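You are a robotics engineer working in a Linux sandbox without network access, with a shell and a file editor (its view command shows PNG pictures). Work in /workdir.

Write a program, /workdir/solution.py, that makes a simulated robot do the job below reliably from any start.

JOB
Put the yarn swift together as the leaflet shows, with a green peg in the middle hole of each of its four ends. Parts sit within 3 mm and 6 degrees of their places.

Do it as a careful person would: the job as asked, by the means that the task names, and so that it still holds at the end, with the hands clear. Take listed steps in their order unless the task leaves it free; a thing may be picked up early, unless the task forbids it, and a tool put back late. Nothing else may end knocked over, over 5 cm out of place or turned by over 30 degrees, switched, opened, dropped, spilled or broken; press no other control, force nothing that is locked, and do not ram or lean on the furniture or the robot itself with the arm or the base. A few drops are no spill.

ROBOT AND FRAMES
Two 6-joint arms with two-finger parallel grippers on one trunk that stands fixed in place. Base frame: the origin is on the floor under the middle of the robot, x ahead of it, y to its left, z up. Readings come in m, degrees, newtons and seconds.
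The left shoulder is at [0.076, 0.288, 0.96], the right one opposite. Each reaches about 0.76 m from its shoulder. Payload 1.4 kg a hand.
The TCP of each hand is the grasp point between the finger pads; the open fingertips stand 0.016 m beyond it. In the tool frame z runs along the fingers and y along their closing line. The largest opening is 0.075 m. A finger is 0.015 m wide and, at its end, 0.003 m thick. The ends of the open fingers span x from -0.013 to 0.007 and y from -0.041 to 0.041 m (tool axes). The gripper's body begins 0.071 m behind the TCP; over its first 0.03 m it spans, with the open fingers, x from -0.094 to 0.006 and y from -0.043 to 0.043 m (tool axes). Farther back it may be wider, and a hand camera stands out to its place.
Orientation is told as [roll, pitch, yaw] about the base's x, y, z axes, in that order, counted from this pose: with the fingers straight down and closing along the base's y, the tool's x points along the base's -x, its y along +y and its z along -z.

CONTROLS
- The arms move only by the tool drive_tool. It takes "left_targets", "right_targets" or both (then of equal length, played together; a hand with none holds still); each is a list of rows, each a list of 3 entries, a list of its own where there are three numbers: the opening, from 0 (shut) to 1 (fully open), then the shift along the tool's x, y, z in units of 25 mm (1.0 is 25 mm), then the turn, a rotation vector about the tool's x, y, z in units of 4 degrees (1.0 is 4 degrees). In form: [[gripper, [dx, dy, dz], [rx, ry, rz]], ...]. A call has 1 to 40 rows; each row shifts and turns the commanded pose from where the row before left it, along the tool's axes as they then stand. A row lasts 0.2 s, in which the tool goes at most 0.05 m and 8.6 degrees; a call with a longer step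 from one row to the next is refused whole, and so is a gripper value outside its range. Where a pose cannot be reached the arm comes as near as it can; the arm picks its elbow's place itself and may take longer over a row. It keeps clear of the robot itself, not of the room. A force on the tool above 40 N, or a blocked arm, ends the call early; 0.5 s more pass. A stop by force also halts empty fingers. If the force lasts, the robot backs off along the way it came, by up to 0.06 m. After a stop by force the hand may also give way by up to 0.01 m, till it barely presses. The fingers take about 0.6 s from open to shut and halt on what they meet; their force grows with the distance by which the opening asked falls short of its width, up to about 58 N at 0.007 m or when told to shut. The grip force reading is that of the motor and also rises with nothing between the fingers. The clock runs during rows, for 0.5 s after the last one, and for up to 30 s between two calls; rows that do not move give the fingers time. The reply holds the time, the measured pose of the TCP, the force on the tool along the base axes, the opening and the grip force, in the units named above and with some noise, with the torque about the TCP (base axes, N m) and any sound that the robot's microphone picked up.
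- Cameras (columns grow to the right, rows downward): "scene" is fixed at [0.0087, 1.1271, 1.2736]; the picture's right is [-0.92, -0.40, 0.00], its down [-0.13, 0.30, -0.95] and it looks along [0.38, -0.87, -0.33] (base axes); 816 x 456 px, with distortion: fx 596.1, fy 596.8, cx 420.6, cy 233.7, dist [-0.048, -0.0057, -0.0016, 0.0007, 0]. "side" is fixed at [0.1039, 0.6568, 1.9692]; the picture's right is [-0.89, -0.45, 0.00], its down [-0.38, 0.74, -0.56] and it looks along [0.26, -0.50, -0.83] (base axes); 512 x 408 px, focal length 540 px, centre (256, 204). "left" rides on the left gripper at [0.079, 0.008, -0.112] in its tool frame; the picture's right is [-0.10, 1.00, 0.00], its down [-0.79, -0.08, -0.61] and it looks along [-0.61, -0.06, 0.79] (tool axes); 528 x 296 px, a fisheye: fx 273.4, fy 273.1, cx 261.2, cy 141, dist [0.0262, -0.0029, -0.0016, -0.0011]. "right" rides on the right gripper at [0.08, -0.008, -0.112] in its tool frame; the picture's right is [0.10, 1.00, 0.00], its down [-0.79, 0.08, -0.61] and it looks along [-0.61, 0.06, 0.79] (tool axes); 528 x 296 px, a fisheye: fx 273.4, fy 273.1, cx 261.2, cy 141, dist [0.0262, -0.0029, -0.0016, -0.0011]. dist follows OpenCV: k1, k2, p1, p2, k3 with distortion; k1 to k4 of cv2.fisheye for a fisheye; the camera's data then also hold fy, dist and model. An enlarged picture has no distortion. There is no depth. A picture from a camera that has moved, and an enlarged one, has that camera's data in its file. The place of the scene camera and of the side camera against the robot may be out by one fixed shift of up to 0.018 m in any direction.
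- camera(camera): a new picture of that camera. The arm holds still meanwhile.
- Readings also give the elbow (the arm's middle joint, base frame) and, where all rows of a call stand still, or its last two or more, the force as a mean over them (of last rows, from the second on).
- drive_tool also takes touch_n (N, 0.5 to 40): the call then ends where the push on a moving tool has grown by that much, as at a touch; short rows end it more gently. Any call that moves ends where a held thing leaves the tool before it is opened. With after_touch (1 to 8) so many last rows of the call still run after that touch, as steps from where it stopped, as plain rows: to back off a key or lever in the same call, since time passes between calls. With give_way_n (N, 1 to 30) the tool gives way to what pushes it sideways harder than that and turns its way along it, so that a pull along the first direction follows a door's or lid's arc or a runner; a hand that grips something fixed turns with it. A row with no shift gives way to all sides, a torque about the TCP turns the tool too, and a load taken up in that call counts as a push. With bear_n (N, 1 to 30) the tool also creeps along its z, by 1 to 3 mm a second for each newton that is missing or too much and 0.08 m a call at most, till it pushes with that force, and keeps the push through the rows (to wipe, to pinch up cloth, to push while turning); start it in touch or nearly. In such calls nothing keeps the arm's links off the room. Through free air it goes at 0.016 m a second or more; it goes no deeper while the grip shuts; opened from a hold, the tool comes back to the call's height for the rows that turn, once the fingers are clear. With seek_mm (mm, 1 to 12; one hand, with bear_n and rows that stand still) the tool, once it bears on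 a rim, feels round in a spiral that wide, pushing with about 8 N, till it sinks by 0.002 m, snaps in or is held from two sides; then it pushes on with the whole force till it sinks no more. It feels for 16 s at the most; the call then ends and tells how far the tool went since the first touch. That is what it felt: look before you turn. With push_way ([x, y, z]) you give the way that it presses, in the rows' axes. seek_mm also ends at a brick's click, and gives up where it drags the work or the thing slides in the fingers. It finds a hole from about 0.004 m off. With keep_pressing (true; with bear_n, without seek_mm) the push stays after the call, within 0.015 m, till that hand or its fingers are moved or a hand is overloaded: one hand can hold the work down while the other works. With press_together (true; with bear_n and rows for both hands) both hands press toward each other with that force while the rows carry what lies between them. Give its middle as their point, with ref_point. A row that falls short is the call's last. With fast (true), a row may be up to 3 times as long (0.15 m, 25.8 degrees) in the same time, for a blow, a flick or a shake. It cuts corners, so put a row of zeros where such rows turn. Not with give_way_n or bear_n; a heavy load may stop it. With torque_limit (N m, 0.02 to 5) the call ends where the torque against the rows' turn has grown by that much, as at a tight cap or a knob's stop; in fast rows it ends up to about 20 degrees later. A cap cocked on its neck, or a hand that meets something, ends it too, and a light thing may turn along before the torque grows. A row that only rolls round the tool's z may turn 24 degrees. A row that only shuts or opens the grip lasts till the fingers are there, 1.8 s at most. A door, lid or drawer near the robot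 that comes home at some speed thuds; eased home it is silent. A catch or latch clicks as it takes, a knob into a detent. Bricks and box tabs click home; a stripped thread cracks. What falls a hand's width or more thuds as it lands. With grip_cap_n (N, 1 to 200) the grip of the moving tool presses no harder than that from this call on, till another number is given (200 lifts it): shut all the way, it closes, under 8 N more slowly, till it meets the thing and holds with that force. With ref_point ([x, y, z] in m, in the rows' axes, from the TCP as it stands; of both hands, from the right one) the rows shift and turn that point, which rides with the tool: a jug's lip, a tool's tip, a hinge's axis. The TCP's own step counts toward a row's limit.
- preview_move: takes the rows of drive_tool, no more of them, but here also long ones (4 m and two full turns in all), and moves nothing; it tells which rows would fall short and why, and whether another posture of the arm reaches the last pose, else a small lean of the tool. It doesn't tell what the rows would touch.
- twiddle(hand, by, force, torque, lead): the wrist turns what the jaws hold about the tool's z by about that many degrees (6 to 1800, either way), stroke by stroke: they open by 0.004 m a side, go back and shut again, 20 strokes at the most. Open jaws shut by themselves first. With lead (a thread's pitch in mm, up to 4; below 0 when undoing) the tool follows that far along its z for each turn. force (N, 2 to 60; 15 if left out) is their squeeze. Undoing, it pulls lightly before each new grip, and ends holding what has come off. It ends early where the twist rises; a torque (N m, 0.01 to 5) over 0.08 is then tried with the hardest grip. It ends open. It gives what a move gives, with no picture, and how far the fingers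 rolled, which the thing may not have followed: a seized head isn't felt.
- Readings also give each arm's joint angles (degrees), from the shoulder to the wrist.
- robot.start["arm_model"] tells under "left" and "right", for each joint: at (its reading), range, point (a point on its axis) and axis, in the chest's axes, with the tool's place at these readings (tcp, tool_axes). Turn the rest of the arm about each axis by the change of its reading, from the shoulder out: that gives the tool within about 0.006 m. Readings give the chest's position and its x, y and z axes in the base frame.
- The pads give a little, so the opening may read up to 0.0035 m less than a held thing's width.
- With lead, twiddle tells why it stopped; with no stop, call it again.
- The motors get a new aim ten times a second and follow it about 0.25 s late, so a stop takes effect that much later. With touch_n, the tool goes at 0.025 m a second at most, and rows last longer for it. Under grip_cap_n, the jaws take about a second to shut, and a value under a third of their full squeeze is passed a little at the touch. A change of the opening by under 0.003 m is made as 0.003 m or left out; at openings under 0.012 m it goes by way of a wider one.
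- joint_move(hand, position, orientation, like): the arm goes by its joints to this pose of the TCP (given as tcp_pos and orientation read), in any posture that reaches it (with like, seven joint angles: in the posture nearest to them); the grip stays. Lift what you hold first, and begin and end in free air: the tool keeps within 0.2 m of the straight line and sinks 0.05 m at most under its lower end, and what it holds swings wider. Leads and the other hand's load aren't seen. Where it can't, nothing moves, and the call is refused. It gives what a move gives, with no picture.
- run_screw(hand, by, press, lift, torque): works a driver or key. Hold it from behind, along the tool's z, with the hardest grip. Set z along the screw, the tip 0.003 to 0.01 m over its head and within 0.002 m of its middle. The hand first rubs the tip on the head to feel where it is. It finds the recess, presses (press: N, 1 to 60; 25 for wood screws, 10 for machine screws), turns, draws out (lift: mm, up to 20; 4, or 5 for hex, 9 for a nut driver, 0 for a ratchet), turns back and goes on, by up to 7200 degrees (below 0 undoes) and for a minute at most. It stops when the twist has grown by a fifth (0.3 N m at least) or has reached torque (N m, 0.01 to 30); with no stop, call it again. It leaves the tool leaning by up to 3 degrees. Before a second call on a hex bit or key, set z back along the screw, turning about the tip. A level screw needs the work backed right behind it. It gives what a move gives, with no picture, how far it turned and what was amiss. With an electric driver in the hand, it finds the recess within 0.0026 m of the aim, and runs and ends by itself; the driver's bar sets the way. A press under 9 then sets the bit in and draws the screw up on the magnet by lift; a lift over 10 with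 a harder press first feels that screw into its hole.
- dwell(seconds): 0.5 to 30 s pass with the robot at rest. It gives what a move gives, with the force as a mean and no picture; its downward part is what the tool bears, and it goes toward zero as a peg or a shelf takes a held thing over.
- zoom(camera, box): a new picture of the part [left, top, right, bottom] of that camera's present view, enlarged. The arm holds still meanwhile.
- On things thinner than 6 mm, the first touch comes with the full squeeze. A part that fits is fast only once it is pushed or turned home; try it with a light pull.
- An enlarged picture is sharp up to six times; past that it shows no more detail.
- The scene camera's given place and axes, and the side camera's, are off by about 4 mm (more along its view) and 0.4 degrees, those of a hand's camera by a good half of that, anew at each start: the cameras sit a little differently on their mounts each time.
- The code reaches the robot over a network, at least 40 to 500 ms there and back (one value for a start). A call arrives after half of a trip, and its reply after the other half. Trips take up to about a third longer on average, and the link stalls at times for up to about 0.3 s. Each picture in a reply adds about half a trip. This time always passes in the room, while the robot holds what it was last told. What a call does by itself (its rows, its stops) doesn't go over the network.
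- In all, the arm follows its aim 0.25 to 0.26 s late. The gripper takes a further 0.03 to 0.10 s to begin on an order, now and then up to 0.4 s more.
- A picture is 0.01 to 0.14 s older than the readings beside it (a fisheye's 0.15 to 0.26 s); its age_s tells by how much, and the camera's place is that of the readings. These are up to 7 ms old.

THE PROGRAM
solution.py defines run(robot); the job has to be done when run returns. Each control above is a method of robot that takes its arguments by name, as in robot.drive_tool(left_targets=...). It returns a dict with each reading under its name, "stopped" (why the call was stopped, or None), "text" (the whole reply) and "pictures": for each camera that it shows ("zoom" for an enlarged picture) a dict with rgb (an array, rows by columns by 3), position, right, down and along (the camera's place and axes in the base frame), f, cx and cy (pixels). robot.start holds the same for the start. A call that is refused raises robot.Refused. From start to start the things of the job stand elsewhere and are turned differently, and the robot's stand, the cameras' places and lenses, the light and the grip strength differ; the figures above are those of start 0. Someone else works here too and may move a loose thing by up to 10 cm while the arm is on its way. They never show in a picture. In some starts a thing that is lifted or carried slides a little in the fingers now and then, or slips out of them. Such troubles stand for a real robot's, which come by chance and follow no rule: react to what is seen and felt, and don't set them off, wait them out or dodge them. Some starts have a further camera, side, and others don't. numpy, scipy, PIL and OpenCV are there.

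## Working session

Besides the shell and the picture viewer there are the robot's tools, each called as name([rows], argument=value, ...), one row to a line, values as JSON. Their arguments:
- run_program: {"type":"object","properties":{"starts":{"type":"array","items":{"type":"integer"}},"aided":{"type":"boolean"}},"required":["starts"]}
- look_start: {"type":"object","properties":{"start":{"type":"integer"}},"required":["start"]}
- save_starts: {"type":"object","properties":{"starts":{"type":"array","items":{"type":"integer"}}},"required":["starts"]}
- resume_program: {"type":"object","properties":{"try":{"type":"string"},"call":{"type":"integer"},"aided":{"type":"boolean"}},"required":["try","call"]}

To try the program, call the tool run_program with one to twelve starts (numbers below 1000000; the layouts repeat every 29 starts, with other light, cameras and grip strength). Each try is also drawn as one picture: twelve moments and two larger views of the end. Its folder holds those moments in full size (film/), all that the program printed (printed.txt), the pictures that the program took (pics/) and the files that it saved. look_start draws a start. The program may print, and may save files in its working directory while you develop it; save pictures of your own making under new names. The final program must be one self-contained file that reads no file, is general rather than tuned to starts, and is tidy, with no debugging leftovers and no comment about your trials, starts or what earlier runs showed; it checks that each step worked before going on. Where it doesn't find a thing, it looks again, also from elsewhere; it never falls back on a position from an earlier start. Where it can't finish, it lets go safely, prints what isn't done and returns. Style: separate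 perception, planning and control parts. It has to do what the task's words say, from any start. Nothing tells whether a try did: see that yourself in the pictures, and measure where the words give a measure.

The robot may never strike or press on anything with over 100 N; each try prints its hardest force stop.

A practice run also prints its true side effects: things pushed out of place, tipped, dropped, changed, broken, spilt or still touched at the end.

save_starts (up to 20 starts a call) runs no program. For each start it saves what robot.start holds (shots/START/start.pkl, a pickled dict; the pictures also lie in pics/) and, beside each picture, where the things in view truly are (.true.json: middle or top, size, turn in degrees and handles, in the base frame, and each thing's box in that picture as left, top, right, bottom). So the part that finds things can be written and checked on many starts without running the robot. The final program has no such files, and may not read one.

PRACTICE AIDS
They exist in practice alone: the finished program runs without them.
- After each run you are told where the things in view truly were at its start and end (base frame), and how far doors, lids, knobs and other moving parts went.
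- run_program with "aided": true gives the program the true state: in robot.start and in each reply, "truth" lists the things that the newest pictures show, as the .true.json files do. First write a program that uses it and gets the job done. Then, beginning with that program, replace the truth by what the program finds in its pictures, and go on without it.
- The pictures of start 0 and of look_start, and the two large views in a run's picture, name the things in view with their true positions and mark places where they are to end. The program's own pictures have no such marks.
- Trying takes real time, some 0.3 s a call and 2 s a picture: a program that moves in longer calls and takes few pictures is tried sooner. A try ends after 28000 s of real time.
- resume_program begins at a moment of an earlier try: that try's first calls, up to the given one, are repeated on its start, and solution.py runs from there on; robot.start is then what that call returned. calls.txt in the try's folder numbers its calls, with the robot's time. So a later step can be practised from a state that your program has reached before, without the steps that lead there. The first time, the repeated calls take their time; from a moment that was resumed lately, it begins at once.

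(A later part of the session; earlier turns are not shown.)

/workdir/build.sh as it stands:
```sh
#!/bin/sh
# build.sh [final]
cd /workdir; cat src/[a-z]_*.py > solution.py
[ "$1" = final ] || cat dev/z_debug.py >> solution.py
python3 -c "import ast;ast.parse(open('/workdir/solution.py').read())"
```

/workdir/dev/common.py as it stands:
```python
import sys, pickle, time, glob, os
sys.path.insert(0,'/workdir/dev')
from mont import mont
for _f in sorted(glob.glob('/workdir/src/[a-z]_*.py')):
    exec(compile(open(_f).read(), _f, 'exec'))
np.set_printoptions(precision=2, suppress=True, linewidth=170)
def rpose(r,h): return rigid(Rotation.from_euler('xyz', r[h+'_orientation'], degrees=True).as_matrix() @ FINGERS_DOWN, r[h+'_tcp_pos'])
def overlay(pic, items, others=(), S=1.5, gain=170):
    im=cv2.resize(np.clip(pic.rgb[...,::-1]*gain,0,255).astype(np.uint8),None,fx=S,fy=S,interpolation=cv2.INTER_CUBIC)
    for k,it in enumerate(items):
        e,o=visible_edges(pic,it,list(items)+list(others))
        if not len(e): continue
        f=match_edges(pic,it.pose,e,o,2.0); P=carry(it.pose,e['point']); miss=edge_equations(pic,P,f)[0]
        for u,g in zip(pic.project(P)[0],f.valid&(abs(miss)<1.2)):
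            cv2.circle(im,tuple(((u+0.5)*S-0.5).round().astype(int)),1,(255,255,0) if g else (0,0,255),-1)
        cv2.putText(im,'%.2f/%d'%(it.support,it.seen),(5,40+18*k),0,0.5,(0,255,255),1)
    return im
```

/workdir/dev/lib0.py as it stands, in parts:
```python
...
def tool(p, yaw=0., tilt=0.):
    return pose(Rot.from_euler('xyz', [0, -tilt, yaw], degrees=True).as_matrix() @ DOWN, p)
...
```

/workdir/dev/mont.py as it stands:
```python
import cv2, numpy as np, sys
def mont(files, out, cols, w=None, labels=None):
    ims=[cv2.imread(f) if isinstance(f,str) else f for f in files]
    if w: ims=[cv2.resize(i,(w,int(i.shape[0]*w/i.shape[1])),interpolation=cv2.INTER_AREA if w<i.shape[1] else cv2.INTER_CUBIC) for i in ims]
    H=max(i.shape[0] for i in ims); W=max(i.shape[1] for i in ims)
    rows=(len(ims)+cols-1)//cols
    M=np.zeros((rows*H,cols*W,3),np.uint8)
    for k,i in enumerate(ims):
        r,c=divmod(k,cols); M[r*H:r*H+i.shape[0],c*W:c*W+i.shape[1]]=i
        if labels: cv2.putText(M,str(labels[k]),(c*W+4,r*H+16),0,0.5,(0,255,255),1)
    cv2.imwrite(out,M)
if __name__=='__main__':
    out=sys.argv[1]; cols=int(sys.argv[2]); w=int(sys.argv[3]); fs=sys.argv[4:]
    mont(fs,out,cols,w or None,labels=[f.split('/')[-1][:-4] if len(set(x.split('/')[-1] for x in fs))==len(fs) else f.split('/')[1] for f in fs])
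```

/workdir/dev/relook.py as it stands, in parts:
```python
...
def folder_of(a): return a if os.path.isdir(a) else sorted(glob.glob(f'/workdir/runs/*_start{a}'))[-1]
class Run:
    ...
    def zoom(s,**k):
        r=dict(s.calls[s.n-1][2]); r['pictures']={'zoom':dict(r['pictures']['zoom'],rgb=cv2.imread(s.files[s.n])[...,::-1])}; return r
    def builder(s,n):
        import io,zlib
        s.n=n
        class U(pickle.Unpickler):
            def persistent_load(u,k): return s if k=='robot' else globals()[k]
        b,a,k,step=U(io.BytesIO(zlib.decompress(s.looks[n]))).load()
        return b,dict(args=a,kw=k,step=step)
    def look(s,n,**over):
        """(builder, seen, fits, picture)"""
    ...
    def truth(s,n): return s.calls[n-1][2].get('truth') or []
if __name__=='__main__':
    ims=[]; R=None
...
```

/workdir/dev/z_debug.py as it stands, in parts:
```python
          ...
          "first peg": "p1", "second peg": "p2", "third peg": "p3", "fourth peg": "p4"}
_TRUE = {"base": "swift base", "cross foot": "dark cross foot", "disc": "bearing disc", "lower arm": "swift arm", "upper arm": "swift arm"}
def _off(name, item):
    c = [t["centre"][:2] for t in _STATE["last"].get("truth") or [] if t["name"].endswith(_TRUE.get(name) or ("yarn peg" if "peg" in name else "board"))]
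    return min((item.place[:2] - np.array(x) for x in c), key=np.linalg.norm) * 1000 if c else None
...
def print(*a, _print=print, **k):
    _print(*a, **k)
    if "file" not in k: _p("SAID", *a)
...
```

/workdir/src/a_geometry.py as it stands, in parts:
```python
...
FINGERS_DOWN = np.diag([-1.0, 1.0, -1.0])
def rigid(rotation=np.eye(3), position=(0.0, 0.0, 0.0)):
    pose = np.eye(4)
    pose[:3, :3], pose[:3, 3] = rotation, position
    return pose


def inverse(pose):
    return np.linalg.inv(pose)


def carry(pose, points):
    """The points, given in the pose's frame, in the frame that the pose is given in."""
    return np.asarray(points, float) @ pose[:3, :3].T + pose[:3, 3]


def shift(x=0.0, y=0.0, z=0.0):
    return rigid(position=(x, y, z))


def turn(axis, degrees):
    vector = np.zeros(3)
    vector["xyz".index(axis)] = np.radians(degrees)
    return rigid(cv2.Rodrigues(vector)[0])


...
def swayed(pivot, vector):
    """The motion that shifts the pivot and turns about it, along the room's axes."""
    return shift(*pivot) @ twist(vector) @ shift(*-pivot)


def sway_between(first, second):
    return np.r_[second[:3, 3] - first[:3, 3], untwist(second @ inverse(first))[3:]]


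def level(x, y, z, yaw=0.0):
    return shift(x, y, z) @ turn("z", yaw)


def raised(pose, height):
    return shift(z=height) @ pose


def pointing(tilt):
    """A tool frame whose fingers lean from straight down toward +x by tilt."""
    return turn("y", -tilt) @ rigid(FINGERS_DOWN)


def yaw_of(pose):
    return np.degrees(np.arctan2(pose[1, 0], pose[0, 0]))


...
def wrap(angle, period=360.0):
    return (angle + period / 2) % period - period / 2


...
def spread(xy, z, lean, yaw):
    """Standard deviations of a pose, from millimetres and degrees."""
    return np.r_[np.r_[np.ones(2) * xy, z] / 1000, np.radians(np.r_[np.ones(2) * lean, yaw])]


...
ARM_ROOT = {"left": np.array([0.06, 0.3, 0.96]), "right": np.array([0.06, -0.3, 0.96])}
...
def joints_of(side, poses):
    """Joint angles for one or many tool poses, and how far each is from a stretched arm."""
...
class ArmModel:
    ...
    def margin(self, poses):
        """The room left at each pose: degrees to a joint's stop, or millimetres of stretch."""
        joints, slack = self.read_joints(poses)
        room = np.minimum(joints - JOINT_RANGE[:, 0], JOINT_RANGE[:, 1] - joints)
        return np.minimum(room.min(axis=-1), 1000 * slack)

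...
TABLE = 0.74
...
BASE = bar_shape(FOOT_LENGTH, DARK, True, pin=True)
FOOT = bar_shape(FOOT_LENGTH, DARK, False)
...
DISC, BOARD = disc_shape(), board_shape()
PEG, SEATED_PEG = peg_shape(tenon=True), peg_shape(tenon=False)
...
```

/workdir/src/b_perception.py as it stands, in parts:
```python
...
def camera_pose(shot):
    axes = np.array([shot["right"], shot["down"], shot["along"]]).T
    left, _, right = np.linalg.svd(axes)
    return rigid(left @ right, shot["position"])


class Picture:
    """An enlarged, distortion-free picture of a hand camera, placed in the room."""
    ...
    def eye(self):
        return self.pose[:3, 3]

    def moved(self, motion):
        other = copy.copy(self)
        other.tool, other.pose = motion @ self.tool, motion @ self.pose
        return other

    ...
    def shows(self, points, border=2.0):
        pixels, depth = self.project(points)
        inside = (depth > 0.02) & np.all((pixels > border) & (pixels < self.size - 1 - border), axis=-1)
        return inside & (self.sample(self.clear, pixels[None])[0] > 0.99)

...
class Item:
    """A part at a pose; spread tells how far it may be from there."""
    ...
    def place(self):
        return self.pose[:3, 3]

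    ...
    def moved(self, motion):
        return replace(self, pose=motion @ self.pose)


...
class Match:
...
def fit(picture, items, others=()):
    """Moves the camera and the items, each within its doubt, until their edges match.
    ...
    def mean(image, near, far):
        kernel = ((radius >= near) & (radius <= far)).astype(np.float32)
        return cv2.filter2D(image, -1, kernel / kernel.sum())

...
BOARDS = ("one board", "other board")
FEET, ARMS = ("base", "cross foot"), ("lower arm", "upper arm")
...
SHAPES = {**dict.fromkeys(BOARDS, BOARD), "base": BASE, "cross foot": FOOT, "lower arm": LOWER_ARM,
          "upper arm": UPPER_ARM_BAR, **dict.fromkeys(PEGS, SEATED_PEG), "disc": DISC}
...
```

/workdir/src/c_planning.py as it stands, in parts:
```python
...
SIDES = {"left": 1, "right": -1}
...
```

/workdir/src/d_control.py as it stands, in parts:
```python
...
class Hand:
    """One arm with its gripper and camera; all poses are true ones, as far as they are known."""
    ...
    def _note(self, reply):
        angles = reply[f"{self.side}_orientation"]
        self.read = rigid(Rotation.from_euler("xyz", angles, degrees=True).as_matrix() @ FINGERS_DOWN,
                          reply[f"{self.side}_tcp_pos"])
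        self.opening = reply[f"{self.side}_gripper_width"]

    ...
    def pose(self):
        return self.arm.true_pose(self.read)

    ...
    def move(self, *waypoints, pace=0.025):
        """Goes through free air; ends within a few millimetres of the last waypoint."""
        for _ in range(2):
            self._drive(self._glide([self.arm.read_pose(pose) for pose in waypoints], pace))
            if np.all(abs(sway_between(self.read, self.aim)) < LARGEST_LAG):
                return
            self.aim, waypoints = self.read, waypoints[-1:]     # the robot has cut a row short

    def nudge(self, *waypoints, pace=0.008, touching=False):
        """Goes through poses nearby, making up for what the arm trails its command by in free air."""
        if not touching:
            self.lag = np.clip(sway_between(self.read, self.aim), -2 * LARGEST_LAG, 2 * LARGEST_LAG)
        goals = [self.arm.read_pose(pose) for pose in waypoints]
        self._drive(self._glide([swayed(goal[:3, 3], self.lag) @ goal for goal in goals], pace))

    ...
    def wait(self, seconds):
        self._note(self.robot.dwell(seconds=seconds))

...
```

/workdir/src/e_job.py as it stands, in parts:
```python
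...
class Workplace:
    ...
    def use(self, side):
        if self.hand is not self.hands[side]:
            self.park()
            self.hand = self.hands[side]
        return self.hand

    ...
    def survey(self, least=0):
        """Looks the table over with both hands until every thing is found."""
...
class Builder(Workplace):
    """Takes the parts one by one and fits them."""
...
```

View /workdir/dev/m1.png

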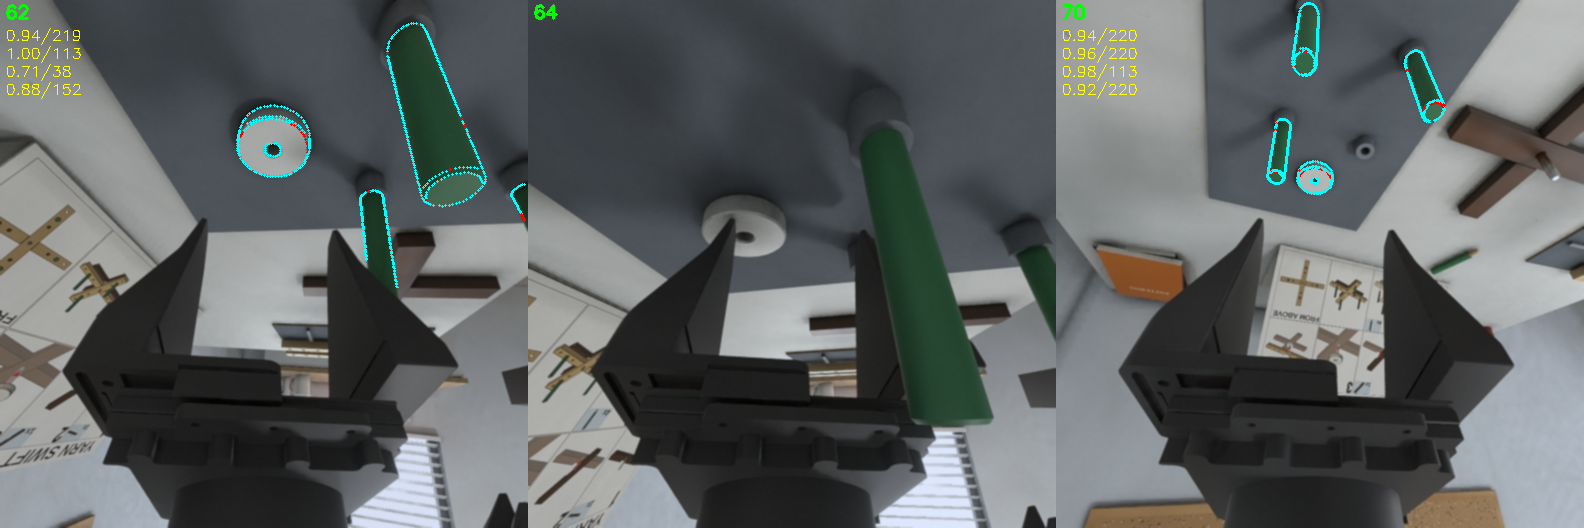

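```bash
cd /workdir/dev && cat > t20.py <<'EOF'
from relook import *
R=Run(folder_of(sys.argv[1])); h=sys.argv[2]
for n in range(int(sys.argv[3]),int(sys.argv[4])+1):
    name,kw,r=R.calls[n-1]
    if name!='zoom':
        rows=kw.get(h+'_targets')
        print(n,name,len(rows or []),np.round(r[h+'_tcp_pos'],4).tolist(),r[h+'_orientation'],r[h+'_joint angles'] if h+'_joint angles' in r else [k for k in r],r[h+'_force'])
    else:
        b,L=R.builder(n); hand=b.hands[h]
        print(n,'before look: read',np.round(hand.read[:3,3],4).tolist(),'aim',np.round(hand.aim[:3,3],4).tolist(),'true',np.round(hand.pose[:3,3],4).tolist(),'J',joints_of(h,hand.read)[0],'Jaim',joints_of(h,hand.aim)[0],'err',hand.arm.errors)
EOF
python3 t20.py 2 right 60 70
```

```text
60 drive_tool 4 [0.2275, -0.3423, 1.0227] [1.7, -4.1, 1.6] [-13.1, -14.7, 0.0, 106.9, 84.2, 87.3, -14.6] [-0.5, 0.4, 0.8]
61 drive_tool 23 [0.5517, -0.1922, 0.8179] [7.7, -19.0, 72.5] [10.0, 66.7, 0.0, 37.7, 73.8, 69.6, -63.4] [2.1, -0.5, 1.1]
62 before look: read [0.5517, -0.1922, 0.8179] aim [0.5492, -0.1918, 0.8121] true [0.5655, -0.1774, 0.8326] J [ 9.98 66.75 37.54 73.88 20.37 63.48] Jaim [10.05 66.99 38.4  73.44 20.45 63.72] err [ 1.18 -2.45  2.27 -5.59 -0.66 -1.84  0.28 -0.49 -0.01 -0.11  0.34 -0.4   2.35  2.35 -0.1 ]
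63 drive_tool 8 [0.5496, -0.1907, 0.7748] [10.2, -20.6, 70.8] [9.3, 70.0, 0.0, 41.3, 68.1, 67.1, -63.2] [-1.7, -0.1, 2.2]
64 before look: read [0.5496, -0.1907, 0.7748] aim [0.5458, -0.1931, 0.7621] true [0.5752, -0.1689, 0.7919] J [ 9.33 69.97 41.32 68.1  22.88 63.2 ] Jaim [ 9.2  71.78 40.72 68.36 22.67 63.22] err [ 1.59 -2.    1.37 -6.6  -0.95 -0.68  0.6  -0.51 -0.54 -0.78 -0.22  0.12  1.91  4.25  0.07]
65 drive_tool 3 [0.5495, -0.1901, 0.7924] [10.8, -20.3, 70.7] [9.4, 70.6, 0.0, 36.1, 73.3, 67.1, -63.3] [4.5, 0.4, -1.0]
66 drive_tool 8 [0.5314, -0.1931, 0.8636] [13.1, -19.1, 70.0] [9.4, 68.2, 0.0, 24.9, 89.4, 67.1, -63.3] [5.1, 0.2, 0.1]
67 drive_tool 20 [0.4165, -0.2215, 0.9513] [1.5, -9.1, 13.1] [11.8, 22.0, 0.0, 83.9, 65.1, 88.3, -1.3] [-3.0, -0.5, -1.4]
68 drive_tool 2 [0.4177, -0.221, 0.9525] [1.5, -9.3, 13.1] [11.8, 22.0, 0.0, 83.7, 65.0, 88.3, -1.3] [-2.6, -0.7, -1.4]
69 drive_tool 3 [0.4311, -0.2191, 0.9695] [1.0, -12.4, 13.2] [11.9, 22.0, 0.0, 79.7, 65.8, 88.7, -1.3] [-0.4, 0.4, 0.1]
70 before look: read [0.4311, -0.2191, 0.9695] aim [0.4257, -0.2196, 0.9636] true [0.4514, -0.1982, 0.9836] J [11.89 22.08 79.67 65.88  1.28  1.28] Jaim [11.94 21.97 81.13 65.7   1.35  1.17] err [ 1.59 -2.    1.37 -6.6  -0.95 -0.68  0.52 -0.44 -0.46 -0.67 -0.19  0.1   1.91  4.25  0.07]
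```

```bash
cd /workdir/dev && cat > t21.py <<'EOF'
from relook import *
R=Run(folder_of('2'))
P={62:[((0.570,-0.180,0.758),(273,149)),((0.5,-0.232,0.849),(453,188)),((0.5,-0.232,0.764),(408,35)),((0.502,-0.132,0.764),(372,193)),((0.45,0.072,0.758),(400,282))],
   64:[((0.572,-0.179,0.758),(217,237)),((0.5,-0.232,0.849),(424,422)),((0.5,-0.232,0.764),(354,135)),((0.402,-0.13,0.764),(503,252)),((0.45,0.072,0.758),(385,315))]}
for n,pts in P.items():
    b,L=R.builder(n); h=b.hand; shot=R.zoom()['pictures']['zoom']
    K=np.array([[shot['f'],0,shot['cx']],[0,shot['f'],shot['cy']],[0,0,1]])
    X=np.array([p for p,_ in pts],float); U=np.array([u for _,u in pts],float)
    ok,rv,tv=cv2.solvePnP(X,U,K,None,flags=cv2.SOLVEPNP_SQPNP)
    cam=inverse(rigid(cv2.Rodrigues(rv)[0],tv.ravel())); tool=cam@inverse(h.mount)
    read=camera_pose(shot)@inverse(h.told_mount)
    print(n,'res',(cv2.projectPoints(X,rv,tv,K,None)[0][:,0]-U).round(0).tolist(),shot.get('age_s'))
    print('  pnp tool',tool[:3,3].round(4).tolist(),Rotation.from_matrix(tool[:3,:3]@FINGERS_DOWN).as_euler('xyz',degrees=True))
    print('  read    ',read[:3,3].round(4).tolist(),Rotation.from_matrix(read[:3,:3]@FINGERS_DOWN).as_euler('xyz',degrees=True))
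    print('  model   ',h.pose[:3,3].round(4).tolist(),Rotation.from_matrix(h.pose[:3,:3]@FINGERS_DOWN).as_euler('xyz',degrees=True))
EOF
python3 t21.py; sed -n 1,12p ../runs/023_start2/trace.txt | cut -c1-330; python3 - <<'EOF'
import pickle
D=pickle.load(open('/workdir/runs/023_start2/rec.pkl','rb'))
for n in (61,63): print(n,[ (r[0],[round(x,2) for x in r[1]],[round(x,2) for x in r[2]]) for r in D['calls'][n-1][1]['right_targets']][-8:])
EOF
```

```text
62 res [[-1.0, -1.0], [2.0, 3.0], [-4.0, 1.0], [3.0, -2.0], [-0.0, 0.0]] 0.255
  pnp tool [0.5685, -0.189, 0.8388] [ -0.87 -25.79  71.19]
  read     [0.5518, -0.1918, 0.8179] [  7.65 -19.1   72.43]
  model    [0.5655, -0.1774, 0.8326] [  2.36 -21.48  73.68]
64 res [[3.0, -2.0], [-9.0, 2.0], [-3.0, 12.0], [9.0, -10.0], [-3.0, 2.0]] 0.237
  pnp tool [0.5428, -0.1902, 0.7768] [  4.5  -25.97  68.88]
  read     [0.5501, -0.1906, 0.7748] [ 10.17 -20.7   70.81]
  model    [0.5752, -0.1689, 0.7919] [  1.16 -23.65  75.79]
   > survey
  #3 r p194 p286 p393 p491 di91 W[-28 -3]
      p1[0.378 -0.137 0.767]y-4l1.3 p2[0.472 -0.233 0.768]y-3l1.6 p3[0.468 -0.140 0.768]y-3l1.5 p4[0.382 -0.233 0.767]y-3l0.6 di[0.535 -0.181 0.751]y-3l4.6
  #6 l B197 ba97 ft99 lo90 up99 W[2 1]
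      B1[0.491 0.418 0.746]y0l0.1 ba[0.540 0.053 0.749]y13l0.0 ft[0.493 0.338 0.763]y0l0.0 lo[0.493 0.418 0.763]y0l0.0 up[0.492 0.498 0.763]y0l0.0
  #9 r p361 p495 ba88 B299 W[5 3]
      B2[0.505 -0.189 0.746]y-1l0.3
  #12 l ba98 ft98 W[2 5]
STEP base #12 seat [0.450 0.075 0.749] yaw 0 errors [0.0 0.5 -0.7 1.7 1.9 -1.7] [1.0 -2.4 2.2 -5.6 -0.8 -2.2]
TAKE base #12 t=31.6 left tilt 15 x-48 spins 0 0 cost 2 at [0.545 0.058 0.748]
     jaw 52 -> 52.1
  #15 l ba89 W[3 7] grasp[-0.4 -3.2 71.4][-0.1 -0.4 -0.2]
61 [(0.8800000000000001, [-0.51, -0.55, 0.5], [-0.25, -0.14, -0.98]), (0.8800000000000001, [-0.37, -0.48, 0.4], [-0.2, -0.12, -0.79]), (0.8800000000000001, [-0.25, -0.37, 0.29], [-0.15, -0.09, -0.58]), (0.8800000000000001, [-0.14, -0.23, 0.18], [-0.09, -0.06, -0.35]), (0.8800000000000001, [-0.05, -0.08, 0.06], [-0.03, -0.02, -0.12]), (0.8800000000000001, [0.13, -0.05, 0.37], [0.0, -0.0, -0.0]), (0.8800000000000001, [0.13, -0.05, 0.37], [0.0, -0.0, -0.0]), (0.8800000000000001, [0.0, -0.0, 0.0], [-0.0, 0.0, 0.0])]
63 [(0.8800000000000001, [0.04, -0.01, 0.09], [-0.03, -0.02, 0.02]), (0.8800000000000001, [0.1, -0.02, 0.26], [-0.08, -0.04, 0.07]), (0.8800000000000001, [0.15, -0.03, 0.37], [-0.12, -0.06, 0.1]), (0.8800000000000001, [0.17, -0.04, 0.41], [-0.13, -0.07, 0.11]), (0.8800000000000001, [0.15, -0.04, 0.37], [-0.12, -0.06, 0.1]), (0.8800000000000001, [0.11, -0.03, 0.26], [-0.08, -0.04, 0.07]), (0.8800000000000001, [0.04, -0.01, 0.09], [-0.03, -0.02, 0.03]), (0.8800000000000001, [0.0, -0.0, 0.0], [0.0, -0.0, 0.0])]
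```

```bash
cd /workdir/dev && cat > truecam.py <<'EOF'
"""truecam.py START side from to : true tool pose against the read one, from pictures and the truth"""
from relook import *
def truth_items(R,n,b):
    out=[]
    for t in R.truth(n):
        c=np.array(t['centre']); nm=t['name']
        if t.get('tilt',0)>1 and 'foot' not in nm and 'arm' not in nm: continue
        if b.load and np.linalg.norm(c-b.scene.things[b.load.name].place)<0.06: continue
        if nm.endswith('yarn peg'): out.append(Item(SEATED_PEG,level(c[0],c[1],c[2]-0.034),spread(.5,.5,.5,.01)))
        elif nm.endswith('disc'): out.append(Item(DISC,level(*c),spread(.5,.5,.2,.01)))
        elif nm=='swift base': out.append(Item(BASE,level(c[0],c[1],0.749,t['yaw']),spread(.5,.3,.1,.4)))
        elif 'foot' in nm: out.append(Item(FOOT,level(*c,t['yaw']),spread(.5,.3,.1,.4)))
        elif 'board' in nm: out.append(Item(BOARD,level(c[0],c[1],0.746,t['yaw']+90),spread(1,.3,.1,.4)))
        elif nm=='swift arm':
            k=min(ARMS,key=lambda a:np.linalg.norm(b.scene.things[a].place-c)+0.002*abs(wrap(yaw_of(b.scene.things[a].pose)-t['yaw'],180)) if a in b.scene.things else 9)
            out.append(Item(SHAPES[k],level(*c,t['yaw']),spread(.5,.3,.1,.4)))
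    return out
def solve(R,n,starts=None):
    b,seen,fits,q=R.look(n); h=b.hand
    items=truth_items(R,n,b); others=[b.scene.things[b.load.name]] if b.load else []
    best=None
    ms=[np.eye(4)]
    pairs=[(min(items,key=lambda i:np.linalg.norm(i.place-b.scene.things[k].place)+(i.shape is not b.scene.things[k].shape)),b.scene.things[k]) for k in seen if not b.scene.things[k].held]
    if pairs: ms.append(shift(*np.median([a.place-c.place for a,c in pairs],axis=0)))
    ms+=[s@inverse(q.tool) for s in starts or []]
    for m in ms:
        p=q.moved(m)
        for _ in range(2):
            p.doubt=np.diag(spread(6,6,2,2)**2)
            its=[i for i in items if p.shows(carry(i.pose,i.shape.edges['point'])).mean()>0.1 and np.linalg.norm(i.place-p.eye)<0.6]
            if not its: return None
            p,res=fit(p,[replace(i,spread=i.spread) for i in its],others)
        sc=sum(i.support*i.seen for i in res)/max(1,sum(i.seen for i in res))
        if best is None or sc>best[0]: best=sc,p,res
    return (h,)+best
def report(n,h,sc,p,res):
    J=joints_of(h.side,h.read)[0]; e=sway_between(h.read,p.tool); Z=turn('z',-J[0])[:3,:3]
    dj=joints_of(h.side,p.tool)[0]-J
    print(n,h.side[0],'sc%.2f'%sc,'J',J.round(0),'slope%.0f'%(J[1:4].sum()-180),'d',(Z@e[:3]*1000).round(0),'r',np.degrees(Z@e[3:]).round(1),'sd%.1f'%np.degrees(np.sqrt(np.linalg.eigvalsh(p.doubt[3:,3:]).max())))
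if __name__=='__main__':
    R=Run(folder_of(sys.argv[1]))
    for n in sorted(R.files):
        if int(sys.argv[3])<=n<=int(sys.argv[4]) and n in R.looks and R.builder(n)[0].hand.side==sys.argv[2]:
            st=[rigid(Rotation.from_euler('xyz',a,degrees=True).as_matrix()@FINGERS_DOWN,t) for t,a in (((0.5685,-0.189,0.8388),(-0.87,-25.79,71.19)),((0.5428,-0.1902,0.7768),(4.5,-25.97,68.88)))] if n in (62,64) else None
            r=solve(R,n,st)
            if r: report(n,*r)
EOF
python3 truecam.py 2 right 0 106
```

```text
3 r sc0.94 J [ -0. -14. 108.  66.   0.   0.] slope-20 d [ 1. -2.  8.] r [ 0.4 -7.1 -1.6] sd0.2
9 r sc0.95 J [26.  5. 92. 67.  1. -1.] slope-16 d [ 4. 11.  5.] r [ 0.1 -6.8 -1.8] sd0.2
62 r sc0.92 J [10. 67. 38. 74. 20. 63.] slope-2 d [16.  2. 21.] r [ -0.1 -11.   -1.8] sd0.1
64 r sc0.48 J [ 9. 70. 41. 68. 23. 63.] slope-1 d [-7.  4. -0.] r [ 1.2 -6.9 -3.1] sd0.2
70 r sc0.94 J [12. 22. 80. 66.  1.  1.] slope-12 d [1. 2. 3.] r [ 0.2 -7.  -1.5] sd0.1
73 r sc0.97 J [ 13.  57.  55.  50.  -6. -13.] slope-18 d [-3.  2.  6.] r [ 0.3 -6.8 -1.5] sd0.3
75 r sc1.00 J [ 14.  60.  60.  41.  -6. -13.] slope-19 d [-2.  1.  7.] r [ 0.3 -6.9 -1.5] sd0.4
77 r sc0.94 J [ 14.  62.  61.  40.  -6. -13.] slope-18 d [-3.  1.  7.] r [ 0.3 -6.9 -1.6] sd0.4
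80 r sc0.84 J [ 14.  60.  55.  47.  -6. -13.] slope-18 d [-3.  2.  7.] r [ 0.3 -7.  -1.4] sd0.4
82 r sc0.51 J [46. 53. 58. 49. -2. -1.] slope-21 d [ 4. 19.  5.] r [-0.2 -6.1 -1.2] sd0.1
84 r sc0.25 J [42. 57. 55. 49.  1.  4.] slope-19 d [ 0. 17.  4.] r [ 0.2 -5.3  0.5] sd0.2
86 r sc0.26 J [42. 58. 55. 48.  2.  4.] slope-19 d [ 1. 17.  5.] r [ 0.2 -5.7  0.3] sd0.1
88 r sc0.26 J [41. 58. 56. 47.  2.  4.] slope-19 d [ 1. 17.  5.] r [ 0.3 -5.7  0.5] sd0.2
90 r sc0.27 J [42. 58. 55. 48.  2.  4.] slope-19 d [ 2. 17.  4.] r [ 0.  -5.9 -0.3] sd0.2
92 r sc0.18 J [42. 58. 57. 46.  2.  4.] slope-20 d [ 6. 10.  8.] r [ 1.1 -6.   1.1] sd0.4
94 r sc0.18 J [42. 57. 58. 46.  2.  4.] slope-19 d [ 2. 13.  8.] r [ 0.9 -6.1  0.4] sd0.4
96 r sc0.20 J [42. 58. 57. 46.  1.  4.] slope-19 d [ 5. 10.  8.] r [ 1.  -6.   0.9] sd0.4Traceback (most recent call last):
  File "/workdir/dev/truecam.py", line 45, in <module>
    r=solve(R,n,st)
  File "/workdir/dev/truecam.py", line 23, in solve
    pairs=[(min(items,key=lambda i:np.linalg.norm(i.place-b.scene.things[k].place)+(i.shape is not b.scene.things[k].shape)),b.scene.things[k]) for k in seen if not b.scene.things[k].held]
            ~~~^^^^^^^^^^^^^^^^^^^^^^^^^^^^^^^^^^^^^^^^^^^^^^^^^^^^^^^^^^^^^^^^^^^^^^^^^^^^^^^^^^^^^^^^^^^^^^^^^^^^^^^^^^^^^
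ValueError: min() iterable argument is empty
```

```bash
cd /workdir && cat > solution.py <<'EOF'
def run(robot):
    for k in range(3):
        r = robot.zoom(camera="right", box=[65, 0, 456, 288])
        p = r["pictures"]["zoom"]
        print(k, p.get("age_s"), p["position"], r.get("time_s"))
    r = robot.dwell(seconds=2)
    print(r["time_s"], r["right_joint angles"], r["right_force"])
    r = robot.zoom(camera="right", box=[65, 0, 456, 288])
    print(r["pictures"]["zoom"]["position"])
EOF
sed -n 58,66p runs/023_start2/calls.txt | cut -c1-200; cat dev/resume.py
```

```text
58 95.3 s zoom
59 101.9 s drive_tool
60 103.6 s drive_tool
61 109.0 s drive_tool
62 109.1 s zoom
63 112.0 s drive_tool
64 112.1 s zoom
65 113.8 s drive_tool
66 116.0 s drive_tool
"""resume.py RUNFOLDER CALL : builds solution.py so that it goes on from the state after that call of the run (a step's start, or the call before a look)"""
import sys, pickle, base64, subprocess
L=pickle.load(open(f'/workdir/runs/{sys.argv[1]}/rec.pkl','rb'))['looks']; n=int(sys.argv[2])
subprocess.run('/workdir/build.sh')
open('/workdir/solution.py','a').write('_RESUME = %r\n'%base64.b64encode(L[-n] if -n in L else L[n+1]).decode())
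```

resume_program(try="023_start2", call=61, aided=true)

```text
start 2: the program ran to its end; ended at 113 s after 5 calls; force stops 0; side effects: none; picture: runs/024_start2/film.png
truly, at the start (base frame, m): swift base middle [0.541, 0.052, 0.77], turned 13.0 degrees; dark cross foot middle [0.491, 0.337, 0.763], turned 1.0 degrees; bearing disc middle [0.57, -0.18, 0.752], turned 65.0 degrees; swift arm middle [0.49, 0.417, 0.763], turned 1.0 degrees; swift arm middle [0.488, 0.497, 0.763], turned 1.0 degrees; green yarn peg middle [0.402, -0.13, 0.798], turned -91.0 degrees; green yarn peg middle [0.4, -0.23, 0.798], turned -91.0 degrees; green yarn peg middle [0.502, -0.132, 0.798], turned -91.0 degrees; green yarn peg middle [0.5, -0.232, 0.798], turned -91.0 degrees; closet door middle [0.377, -0.616, 1.056], slid to 0.88 (shut 0.0, open 0.88); swift bar board middle [0.49, 0.417, 0.747], turned -89.0 degrees; swift peg board middle [0.501, -0.192, 0.752], turned -91.0 degrees
truly, at the end (base frame, m): swift base middle [0.449, 0.071, 0.77], turned -1.0 degrees; dark cross foot middle [0.449, 0.071, 0.749], turned -90.0 degrees; bearing disc middle [0.57, -0.18, 0.752], turned 65.0 degrees; swift arm middle [0.49, 0.417, 0.763], turned 1.0 degrees; swift arm middle [0.488, 0.497, 0.763], turned 1.0 degrees; green yarn peg middle [0.402, -0.13, 0.798], turned -91.0 degrees; green yarn peg middle [0.4, -0.23, 0.798], turned -91.0 degrees; green yarn peg middle [0.502, -0.132, 0.798], turned -91.0 degrees; green yarn peg middle [0.5, -0.232, 0.798], turned -91.0 degrees; swift peg board middle [0.501, -0.192, 0.752], turned -91.0 degrees; swift bar board middle [0.49, 0.417, 0.747], turned -89.0 degrees; yarn swift leaflet middle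 [0.868, 0.002, 0.873], turned -95.0 degrees
truly, parts that move: closet door slides from 0 (shut) to 880 (open) mm: 880 at the start, 880 to 880 on the way, 880 at the end
0 0.255 [ 0.5399 -0.3046  0.8956] None
1 0.248 [ 0.5399 -0.3046  0.8956] None
2 0.254 [ 0.5399 -0.3046  0.8956] None
112.4 [10.0, 66.7, 0.0, 38.1, 73.8, 69.6, -63.4] [2.3, 0.8, -0.5]
[ 0.5383 -0.3048  0.8941]
```

```bash
cd /workdir/dev && ls ../runs/024_start2/pics | tail -8; python3 - <<'EOF'
import cv2,glob,sys
sys.path.insert(0,'.')
from mont import mont
fs=sorted(glob.glob('/workdir/runs/024_start2/pics/*zoom.png'))[-4:]
mont([cv2.imread(f)[:330] for f in fs],'m1.png',2)
EOF
```

```text
079_zoom.json
079_zoom.png
080_zoom.json
080_zoom.png
081_zoom.json
081_zoom.png
083_zoom.json
083_zoom.png
```

View /workdir/dev/m1.png

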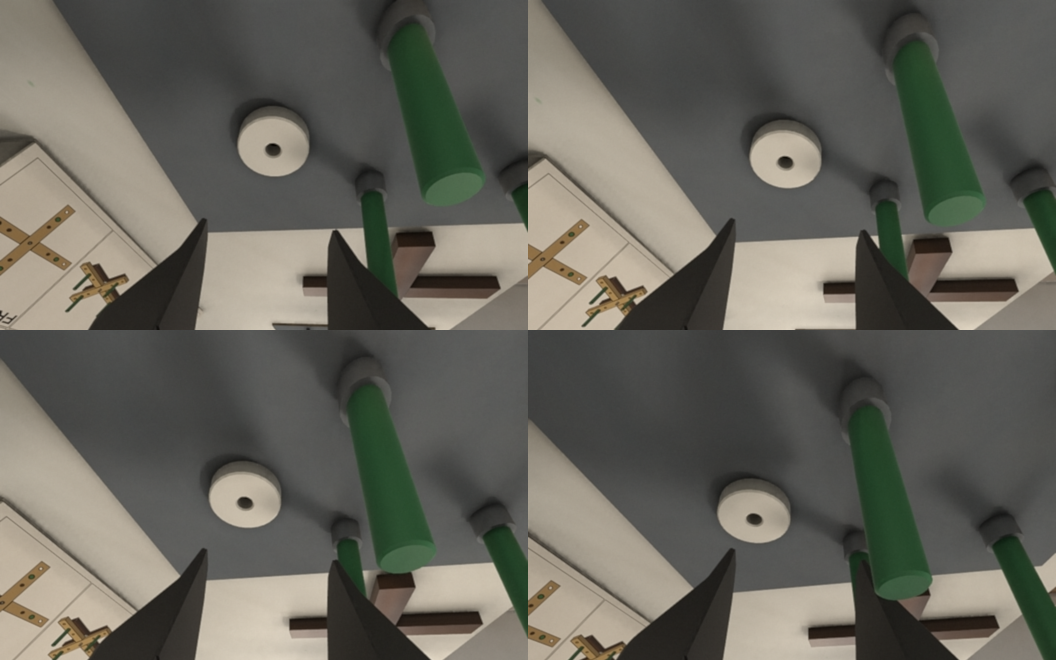

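```bash
cd /workdir && cat src/[a-d]_*.py > solution.py && cat >> solution.py <<'EOF'
def run(robot):
    side = "right"
    def shot():
        p = robot.zoom(camera=side, box=[65, 0, 456, 288])["pictures"]["zoom"]
        return cv2.cvtColor(p["rgb"], cv2.COLOR_RGB2GRAY), np.array(p["position"])
    def series(label):
        ims = [shot() for _ in range(5)]
        r = robot.dwell(seconds=1.0); ims.append(shot())
        r = robot.dwell(seconds=2.0); last, at = shot()
        mask = np.zeros_like(last); mask[:205] = 1
        pts = cv2.goodFeaturesToTrack(last, 25, 0.05, 8, mask=mask)
        out = []
        for im, pos in ims:
            q, ok, _ = cv2.calcOpticalFlowPyrLK(last, im, pts, None, winSize=(25, 25), maxLevel=4)
            out.append("%.1f(%.1f)" % (np.median(np.linalg.norm((q - pts)[ok[:, 0] > 0, 0], axis=1)), 1000 * np.linalg.norm(pos - at)))
        print(label, " ".join(out), r[side + "_joint angles"])
        hand._note(r)
    class R:
        start = dict(robot.start)
        drive_tool = staticmethod(robot.drive_tool)
    r = robot.dwell(seconds=1.0)
    R.start = {**r, "pictures": robot.camera(camera=side)["pictures"]}
    hand = Hand(R, side)
    hand.move(raised(hand.pose, 0.02)); series("up20 stretched")
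    hand.move(raised(hand.pose, -0.015)); series("down15 stretched")
    hand.move(raised(hand.pose, 0.04), level(0.46, -0.19, 0.93) @ pointing(20)); series("long")
    hand.move(raised(hand.pose, -0.03)); series("down30")
    hand.nudge(raised(hand.pose, -0.01)); series("nudge down10")
    hand.nudge(shift(0.003, 0.002) @ hand.pose); series("nudge side3")
    hand.nudge(raised(hand.pose, 0.009)); series("nudge up9")
EOF
```

```text
(no output)
```

resume_program(try="023_start2", call=61, aided=true)

```text
start 2: the program ran to its end; ended at 166 s after 72 calls; force stops 0; side effects: none; picture: runs/025_start2/film.png
truly, at the start (base frame, m): swift base middle [0.541, 0.052, 0.77], turned 13.0 degrees; dark cross foot middle [0.491, 0.337, 0.763], turned 1.0 degrees; bearing disc middle [0.57, -0.18, 0.752], turned 65.0 degrees; swift arm middle [0.49, 0.417, 0.763], turned 1.0 degrees; swift arm middle [0.488, 0.497, 0.763], turned 1.0 degrees; green yarn peg middle [0.402, -0.13, 0.798], turned -91.0 degrees; green yarn peg middle [0.4, -0.23, 0.798], turned -91.0 degrees; green yarn peg middle [0.502, -0.132, 0.798], turned -91.0 degrees; green yarn peg middle [0.5, -0.232, 0.798], turned -91.0 degrees; closet door middle [0.377, -0.616, 1.056], slid to 0.88 (shut 0.0, open 0.88); swift bar board middle [0.49, 0.417, 0.747], turned -89.0 degrees; swift peg board middle [0.501, -0.192, 0.752], turned -91.0 degrees
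truly, at the end (base frame, m): swift base middle [0.449, 0.071, 0.77], turned -1.0 degrees; dark cross foot middle [0.449, 0.071, 0.749], turned -90.0 degrees; bearing disc middle [0.57, -0.18, 0.752], turned 65.0 degrees; swift arm middle [0.49, 0.417, 0.763], turned 1.0 degrees; swift arm middle [0.488, 0.497, 0.763], turned 1.0 degrees; green yarn peg middle [0.402, -0.13, 0.798], turned -91.0 degrees; green yarn peg middle [0.4, -0.23, 0.798], turned -91.0 degrees; green yarn peg middle [0.502, -0.132, 0.798], turned -91.0 degrees; green yarn peg middle [0.5, -0.232, 0.798], turned -91.0 degrees; swift peg board middle [0.501, -0.192, 0.752], turned -91.0 degrees; swift bar board middle [0.49, 0.417, 0.747], turned -89.0 degrees; yarn swift leaflet middle [0.868, 0.002, 0.873], turned -95.0 degrees
truly, parts that move: closet door slides from 0 (shut) to 880 (open) mm: 880 at the start, 880 to 880 on the way, 880 at the end
up20 stretched 13.0(0.5) 2.0(0.3) 0.7(0.2) 0.7(0.2) 0.6(0.2) 0.4(0.1) [10.0, 67.2, 0.0, 33.2, 78.5, 69.6, -63.5]
down15 stretched 15.7(6.5) 12.6(0.5) 7.2(0.6) 0.6(0.1) 1.4(0.1) 0.4(0.1) [10.1, 67.8, 0.0, 36.4, 75.0, 69.6, -63.7]
long 73.7(1.9) 53.6(2.6) 35.2(2.5) 23.4(2.5) 7.1(0.4) 0.5(0.2) [15.9, 23.8, 0.0, 88.9, 48.5, 94.8, 14.5]
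down30 0.2(0.1) 0.4(0.1) 0.8(0.1) 0.4(0.1) 0.6(0.1) 0.1(0.1) [15.9, 25.0, 0.0, 94.6, 41.8, 94.7, 14.2]
nudge down10 0.3(0.1) 0.4(0.1) 0.3(0.1) 0.4(0.1) 0.2(0.1) 0.3(0.1) [15.9, 25.9, 0.0, 95.8, 39.5, 94.7, 14.2]
nudge side3 0.4(0.1) 0.3(0.1) 0.5(0.1) 0.3(0.1) 0.3(0.1) 0.5(0.0) [16.0, 26.6, 0.0, 95.2, 39.6, 94.8, 14.2]
nudge up9 0.7(0.1) 0.7(0.1) 0.5(0.1) 0.9(0.1) 0.8(0.1) 0.3(0.1) [16.0, 26.5, 0.0, 93.9, 41.3, 94.7, 14.2]
```

```bash
cd /workdir && sed -n '62,100p' runs/025_start2/calls.txt | awk '{printf "%s:%s:%s ", $1,$2,substr($4,1,2)}'; echo; python3 - <<'EOF'
import pickle,numpy as np
for s in (0,2,3):
    D=pickle.load(open(f'/workdir/runs/023_start{s}/rec.pkl','rb')); C=D['calls']
    T=[float(l.split()[1]) for l in open(f'/workdir/runs/023_start{s}/calls.txt') if l[0].isdigit()]
    ex=[]
    for n,(name,kw,r) in enumerate(C):
        if name=='drive_tool' and n and C[n-1][0]=='drive_tool':
            rows=kw.get('left_targets') or kw.get('right_targets'); ex.append((len(rows),round(T[n]-T[n-1]-0.2*len(rows)-0.5,1)))
    print(s,ex[:40])
    z=[round(T[n]-T[n-1],1) for n in range(1,len(C)) if C[n][0]=='zoom']; print(np.mean(z), C[2][2]['pictures']['zoom'].get('age_s'))
EOF
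```

```text
62:110.6:dw 63:110.8:ca 64:112.2:dr 65:112.3:zo 66:112.6:zo 67:112.8:zo 68:113.1:zo 69:113.3:zo 70:115.1:dw 71:115.2:zo 72:118.0:dw 73:118.1:zo 74:119.3:dr 75:119.5:zo 76:119.7:zo 77:120.0:zo 78:120.2:zo 79:120.5:zo 80:122.2:dw 81:122.4:zo 82:125.1:dw 83:125.3:zo 84:130.9:dr 85:131.0:zo 86:131.3:zo 87:131.5:zo 88:131.8:zo 89:132.0:zo 90:133.8:dw 91:133.9:zo 92:136.7:dw 93:136.8:zo 94:138.2:dr 95:138.4:zo 96:138.6:zo 97:138.9:zo 98:139.1:zo 99:139.4:zo 100:141.1:dw 
0 [(12, 0.2), (6, 0.3), (11, 0.2), (11, 0.2), (13, 0.2), (6, 0.2), (4, 0.3), (8, 0.2), (13, 0.2), (6, 0.1), (4, 0.5), (6, 0.2), (8, 0.2), (11, 0.2), (7, 0.2), (11, 0.2), (6, 0.2), (4, 0.4), (21, 0.2), (7, 0.1), (11, 0.2), (6, 0.2), (4, 0.1), (14, 0.3), (7, 0.2), (11, 0.2), (6, 0.2), (19, 0.3), (7, 0.1), (11, 0.2), (6, 0.2), (4, 0.3), (14, 0.3), (7, 0.2), (9, 0.1), (18, 0.3), (6, 0.2), (9, 0.2), (18, 0.2), (7, 0.2)]
0.17918367346938777 0.191
2 [(9, 0.1), (6, 0.2), (11, 0.2), (11, 0.2), (15, 0.3), (7, 0.1), (6, 0.1), (14, 0.2), (7, 0.2), (6, 0.2), (4, 0.4), (23, 0.3), (8, 0.1), (20, 0.8), (2, 0.2), (3, 0.2), (11, 0.2), (8, 0.2), (11, 0.1), (7, 0.2), (4, 0.2), (14, 0.2), (7, 0.1), (11, 0.2), (6, 0.2), (20, 0.2), (7, 0.2), (11, 0.2), (6, 0.2), (17, 0.3), (7, 0.1), (9, 0.2), (15, 0.2), (2, 0.1), (9, 0.3), (5, 0.3), (6, 0.2), (11, 0.2), (4, 0.1), (21, 0.3)]
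0.16114285714285712 0.246
3 [(9, 0.2), (6, 0.3), (11, 0.3), (11, 0.3), (12, 0.2), (6, 0.2), (6, 0.2), (12, 0.2), (7, 0.1), (11, 0.2), (6, 0.1), (4, 0.3), (22, 0.3), (7, 0.2), (5, 0.3), (5, 0.2), (5, 0.2), (5, 0.3), (5, 0.3), (5, 0.2), (5, 0.2), (5, 0.2), (5, 0.3), (16, 0.3), (5, 0.1), (4, 0.4), (6, 0.2), (22, 0.3)]
0.15555555555555556 0.196
```

```bash
cd /workdir/dev && cat > t22.py <<'EOF'
from truecam import *
import json
R=Run('/workdir/runs/023_start2'); b,L=R.builder(62); h=b.hand
items=truth_items(R,62,b)
fs=sorted(glob.glob('/workdir/runs/025_start2/pics/*zoom.png'))[-49:]
print(os.path.basename(fs[0]))
for grp in (0,1,2):
    prev=None; out=[]
    for f in fs[7*grp:7*grp+7][::-1]:
        j=json.load(open(f[:-3]+'json')); shot=dict(j,rgb=cv2.imread(f)[...,::-1])
        if grp==0 and prev is None: print(list(j))
        read=camera_pose(shot)@inverse(h.told_mount); J=joints_of('right',read)[0]
        if prev is None:
            prev=shift(-0.003,0.003,0.004)@swayed(read[:3,3],np.r_[0,0,0,turn('z',J[0])[:3,:3]@np.radians([0.3,-6.9,-1.6])])@read; first=True
        best=None
        for st in ([prev] if first else [prev,step@prev]):
            p=Picture(shot,h.mount,st,np.diag(spread(6,6,2,2)**2),0.066,h.gains)
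            for _ in range(3):
                p.doubt=np.diag(spread(6,6,2,2)**2)
                its=[replace(i,spread=i.spread*(8,8,1,1,1,1) if _<2 else i.spread) for i in items if p.shows(carry(i.pose,i.shape.edges['point'])).mean()>0.1 and np.linalg.norm(i.place-p.eye)<0.6]
                p,res=fit(p,its)
                if _<2: p=p.moved(shift(*np.median([a.place-c.place for a,c in zip(its,res)],axis=0)))
            sc=sum(i.support*i.seen for i in res)/max(1,sum(i.seen for i in res))
            if best is None or sc>best[0]: best=sc,p
        sc,p=best
        step=np.eye(4) if first else p.tool@inverse(prev); prev=p.tool
        Jt=joints_of('right',p.tool)[0]
        if first: J0=Jt; T0=p.tool; first=False
        e=sway_between(T0,p.tool); Z=turn('z',-J[0])[:3,:3]
        out.append('%s sc%.2f read %s dJtrue %s d%s r%s'%(os.path.basename(f)[:3],sc,J.round(1),(Jt-J0).round(1),(Z@e[:3]*1000).round(0),np.degrees(Z@e[3:]).round(1)))
    print('\n'.join(out[::-1]))
EOF
python3 t22.py
```

```text
083_zoom.png
['position', 'right', 'down', 'along', 'f', 'cx', 'cy', 'age_s']
083 sc0.92 read [10.  67.3 33.  78.5 20.4 63.4] dJtrue [ 0.1 -5.6  7.6 -4.5 -3.4 -2.1] d[-7. -8. 11.] r[-3.1 -1.7 -2.3]
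084 sc0.92 read [10.  67.3 32.9 78.5 20.4 63.4] dJtrue [ 0.1 -5.6  8.6 -4.5 -3.4 -2.1] d[-12.  -8.   7.] r[-3.1 -0.7 -2.3]
085 sc0.92 read [10.  67.2 33.1 78.5 20.4 63.4] dJtrue [ 0.1 -5.6  8.7 -4.5 -3.4 -2.1] d[-13.  -8.   7.] r[-3.1 -0.6 -2.3]
086 sc0.93 read [10.  67.3 33.1 78.5 20.4 63.4] dJtrue [ 0.1 -5.6  8.7 -4.5 -3.4 -2.1] d[-13.  -8.   7.] r[-3.1 -0.6 -2.3]
087 sc0.69 read [10.  67.3 33.1 78.5 20.4 63.4] dJtrue [-0.1 -5.   7.8 -3.9 -3.  -1.7] d[-12.  -9.   5.] r[-2.8 -0.5 -2. ]
089 sc0.13 read [10.  67.3 33.  78.5 20.4 63.4] dJtrue [-0.5 -1.2  2.  -1.   0.1  0.2] d[-2. -4.  1.] r[ 0.1 -0.3 -0.3]
092 sc0.13 read [10.  67.3 33.1 78.5 20.4 63.4] dJtrue [0. 0. 0. 0. 0. 0.] d[0. 0. 0.] r[-0.  0.  0.]
094 sc0.91 read [10.  66.6 39.8 73.2 20.5 63.5] dJtrue [-0.1 -0.8  2.5 -1.   0.  -0.2] d[-7. -0. -5.] r[ 0.   0.8 -0.2]
095 sc0.88 read [10.1 67.8 36.5 74.9 20.4 63.7] dJtrue [-0.1 -0.5  2.  -1.   0.  -0.2] d[-5. -0. -5.] r[ 0.1  0.6 -0.2]
096 sc0.87 read [10.  68.  36.  75.1 20.5 63.7] dJtrue [-0.  -0.1 -0.4 -0.2  0.   0. ] d[ 3. -0.  2.] r[ 0.  -0.6  0. ]
097 sc0.91 read [10.1 68.  36.  75.  20.5 63.6] dJtrue [-0.  -0.   0.1 -0.1  0.   0. ] d[ 0. -0. -0.] r[ 0.  -0.1  0. ]
098 sc0.91 read [10.1 68.  36.  75.  20.5 63.6] dJtrue [-0.  -0.   0.1 -0.2  0.   0. ] d[ 0. -0. -0.] r[ 0.  -0.1  0. ]
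100 sc0.91 read [10.1 68.  36.  75.1 20.5 63.6] dJtrue [-0.  -0.   0.1 -0.1  0.   0. ] d[ 0.  0. -0.] r[ 0.  -0.1  0. ]
103 sc0.83 read [10.1 68.  36.1 75.  20.5 63.7] dJtrue [0. 0. 0. 0. 0. 0.] d[0. 0. 0.] r[-0.  0. -0.]
105 sc0.28 read [ 15.9  23.8  89.4  48.4  -4.8 -14.5] dJtrue [-1.5  3.1  3.1  2.   1.8  1.7] d[-28.  -6. -38.] r[1.1 8.4 0.8]
106 sc0.94 read [ 15.9  23.8  89.5  48.4  -4.8 -14.5] dJtrue [ 0.   0.1  4.8  0.  -0.1 -0. ] d[-25.  -0. -26.] r[-0.1  4.9 -0. ]
107 sc0.98 read [ 15.9  23.8  89.5  48.4  -4.8 -14.5] dJtrue [-0.   0.1  3.5  0.  -0.  -0. ] d[-18.  -0. -19.] r[-0.   3.6 -0. ]
108 sc0.95 read [ 15.9  23.8  89.5  48.4  -4.8 -14.5] dJtrue [-0.   0.   2.1  0.  -0.  -0. ] d[-11.  -0. -12.] r[-0.   2.2 -0. ]
110 sc0.97 read [ 15.9  23.8  89.1  48.4  -4.8 -14.5] dJtrue [-0.   0.   0.6  0.  -0.   0. ] d[-3. -0. -4.] r[-0.   0.7 -0. ]
112 sc0.94 read [ 15.9  23.8  89.1  48.4  -4.8 -14.5] dJtrue [-0.  0.  0.  0.  0.  0.] d[-0. -0. -0.] r[-0.   0.1  0. ]
114 sc0.96 read [ 15.9  23.8  89.   48.4  -4.8 -14.5] dJtrue [0. 0. 0. 0. 0. 0.] d[0. 0. 0.] r[ 0.  0. -0.]
```

```bash
cd /workdir && cat > dev/x_calib.py <<'EOF'
def _build(self):
    for side in SIDES: self.use(side)
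    self.survey(least=4)
    rng = np.random.default_rng(1)
    for side in ("left", "right"):
        hand = self.use(side)
        names = [n for n, i in self.scene.things.items() if n not in BOARDS and (i.place[1] * SIDES[side] > -0.12)]
        k = 0
        while k < 22:
            p = self.scene.things[names[rng.integers(len(names))]].place
            away = p[:2] - ARM_ROOT[side][:2]
            yaw = np.degrees(np.arctan2(away[1], away[0])) + rng.uniform(-70, 70)
            pose = level(*p[:2], TABLE, yaw) @ pointing(rng.uniform(0, 42)) @ turn("y", -20) @ shift(z=-rng.uniform(0.24, 0.4)) @ turn("y", 20) @ shift(-0.079, 0, 0.112)
            if hand.arm.margin(pose) < 8 or pose[2, 3] < (0.9 if p[1] < 0.0 else 0.86) or abs(pose[1, 3]) > 0.5: continue
            k += 1
            hand.move(raised(hand.pose, max(0, 0.91 - hand.pose[2, 3])), raised(pose, max(0, 0.91 - pose[2, 3])), pose)
            hand.wait(2.5)
            self.look()
Builder.build = _build
EOF
./build.sh && cat dev/x_calib.py >> solution.py
```

```text
(no output)
```

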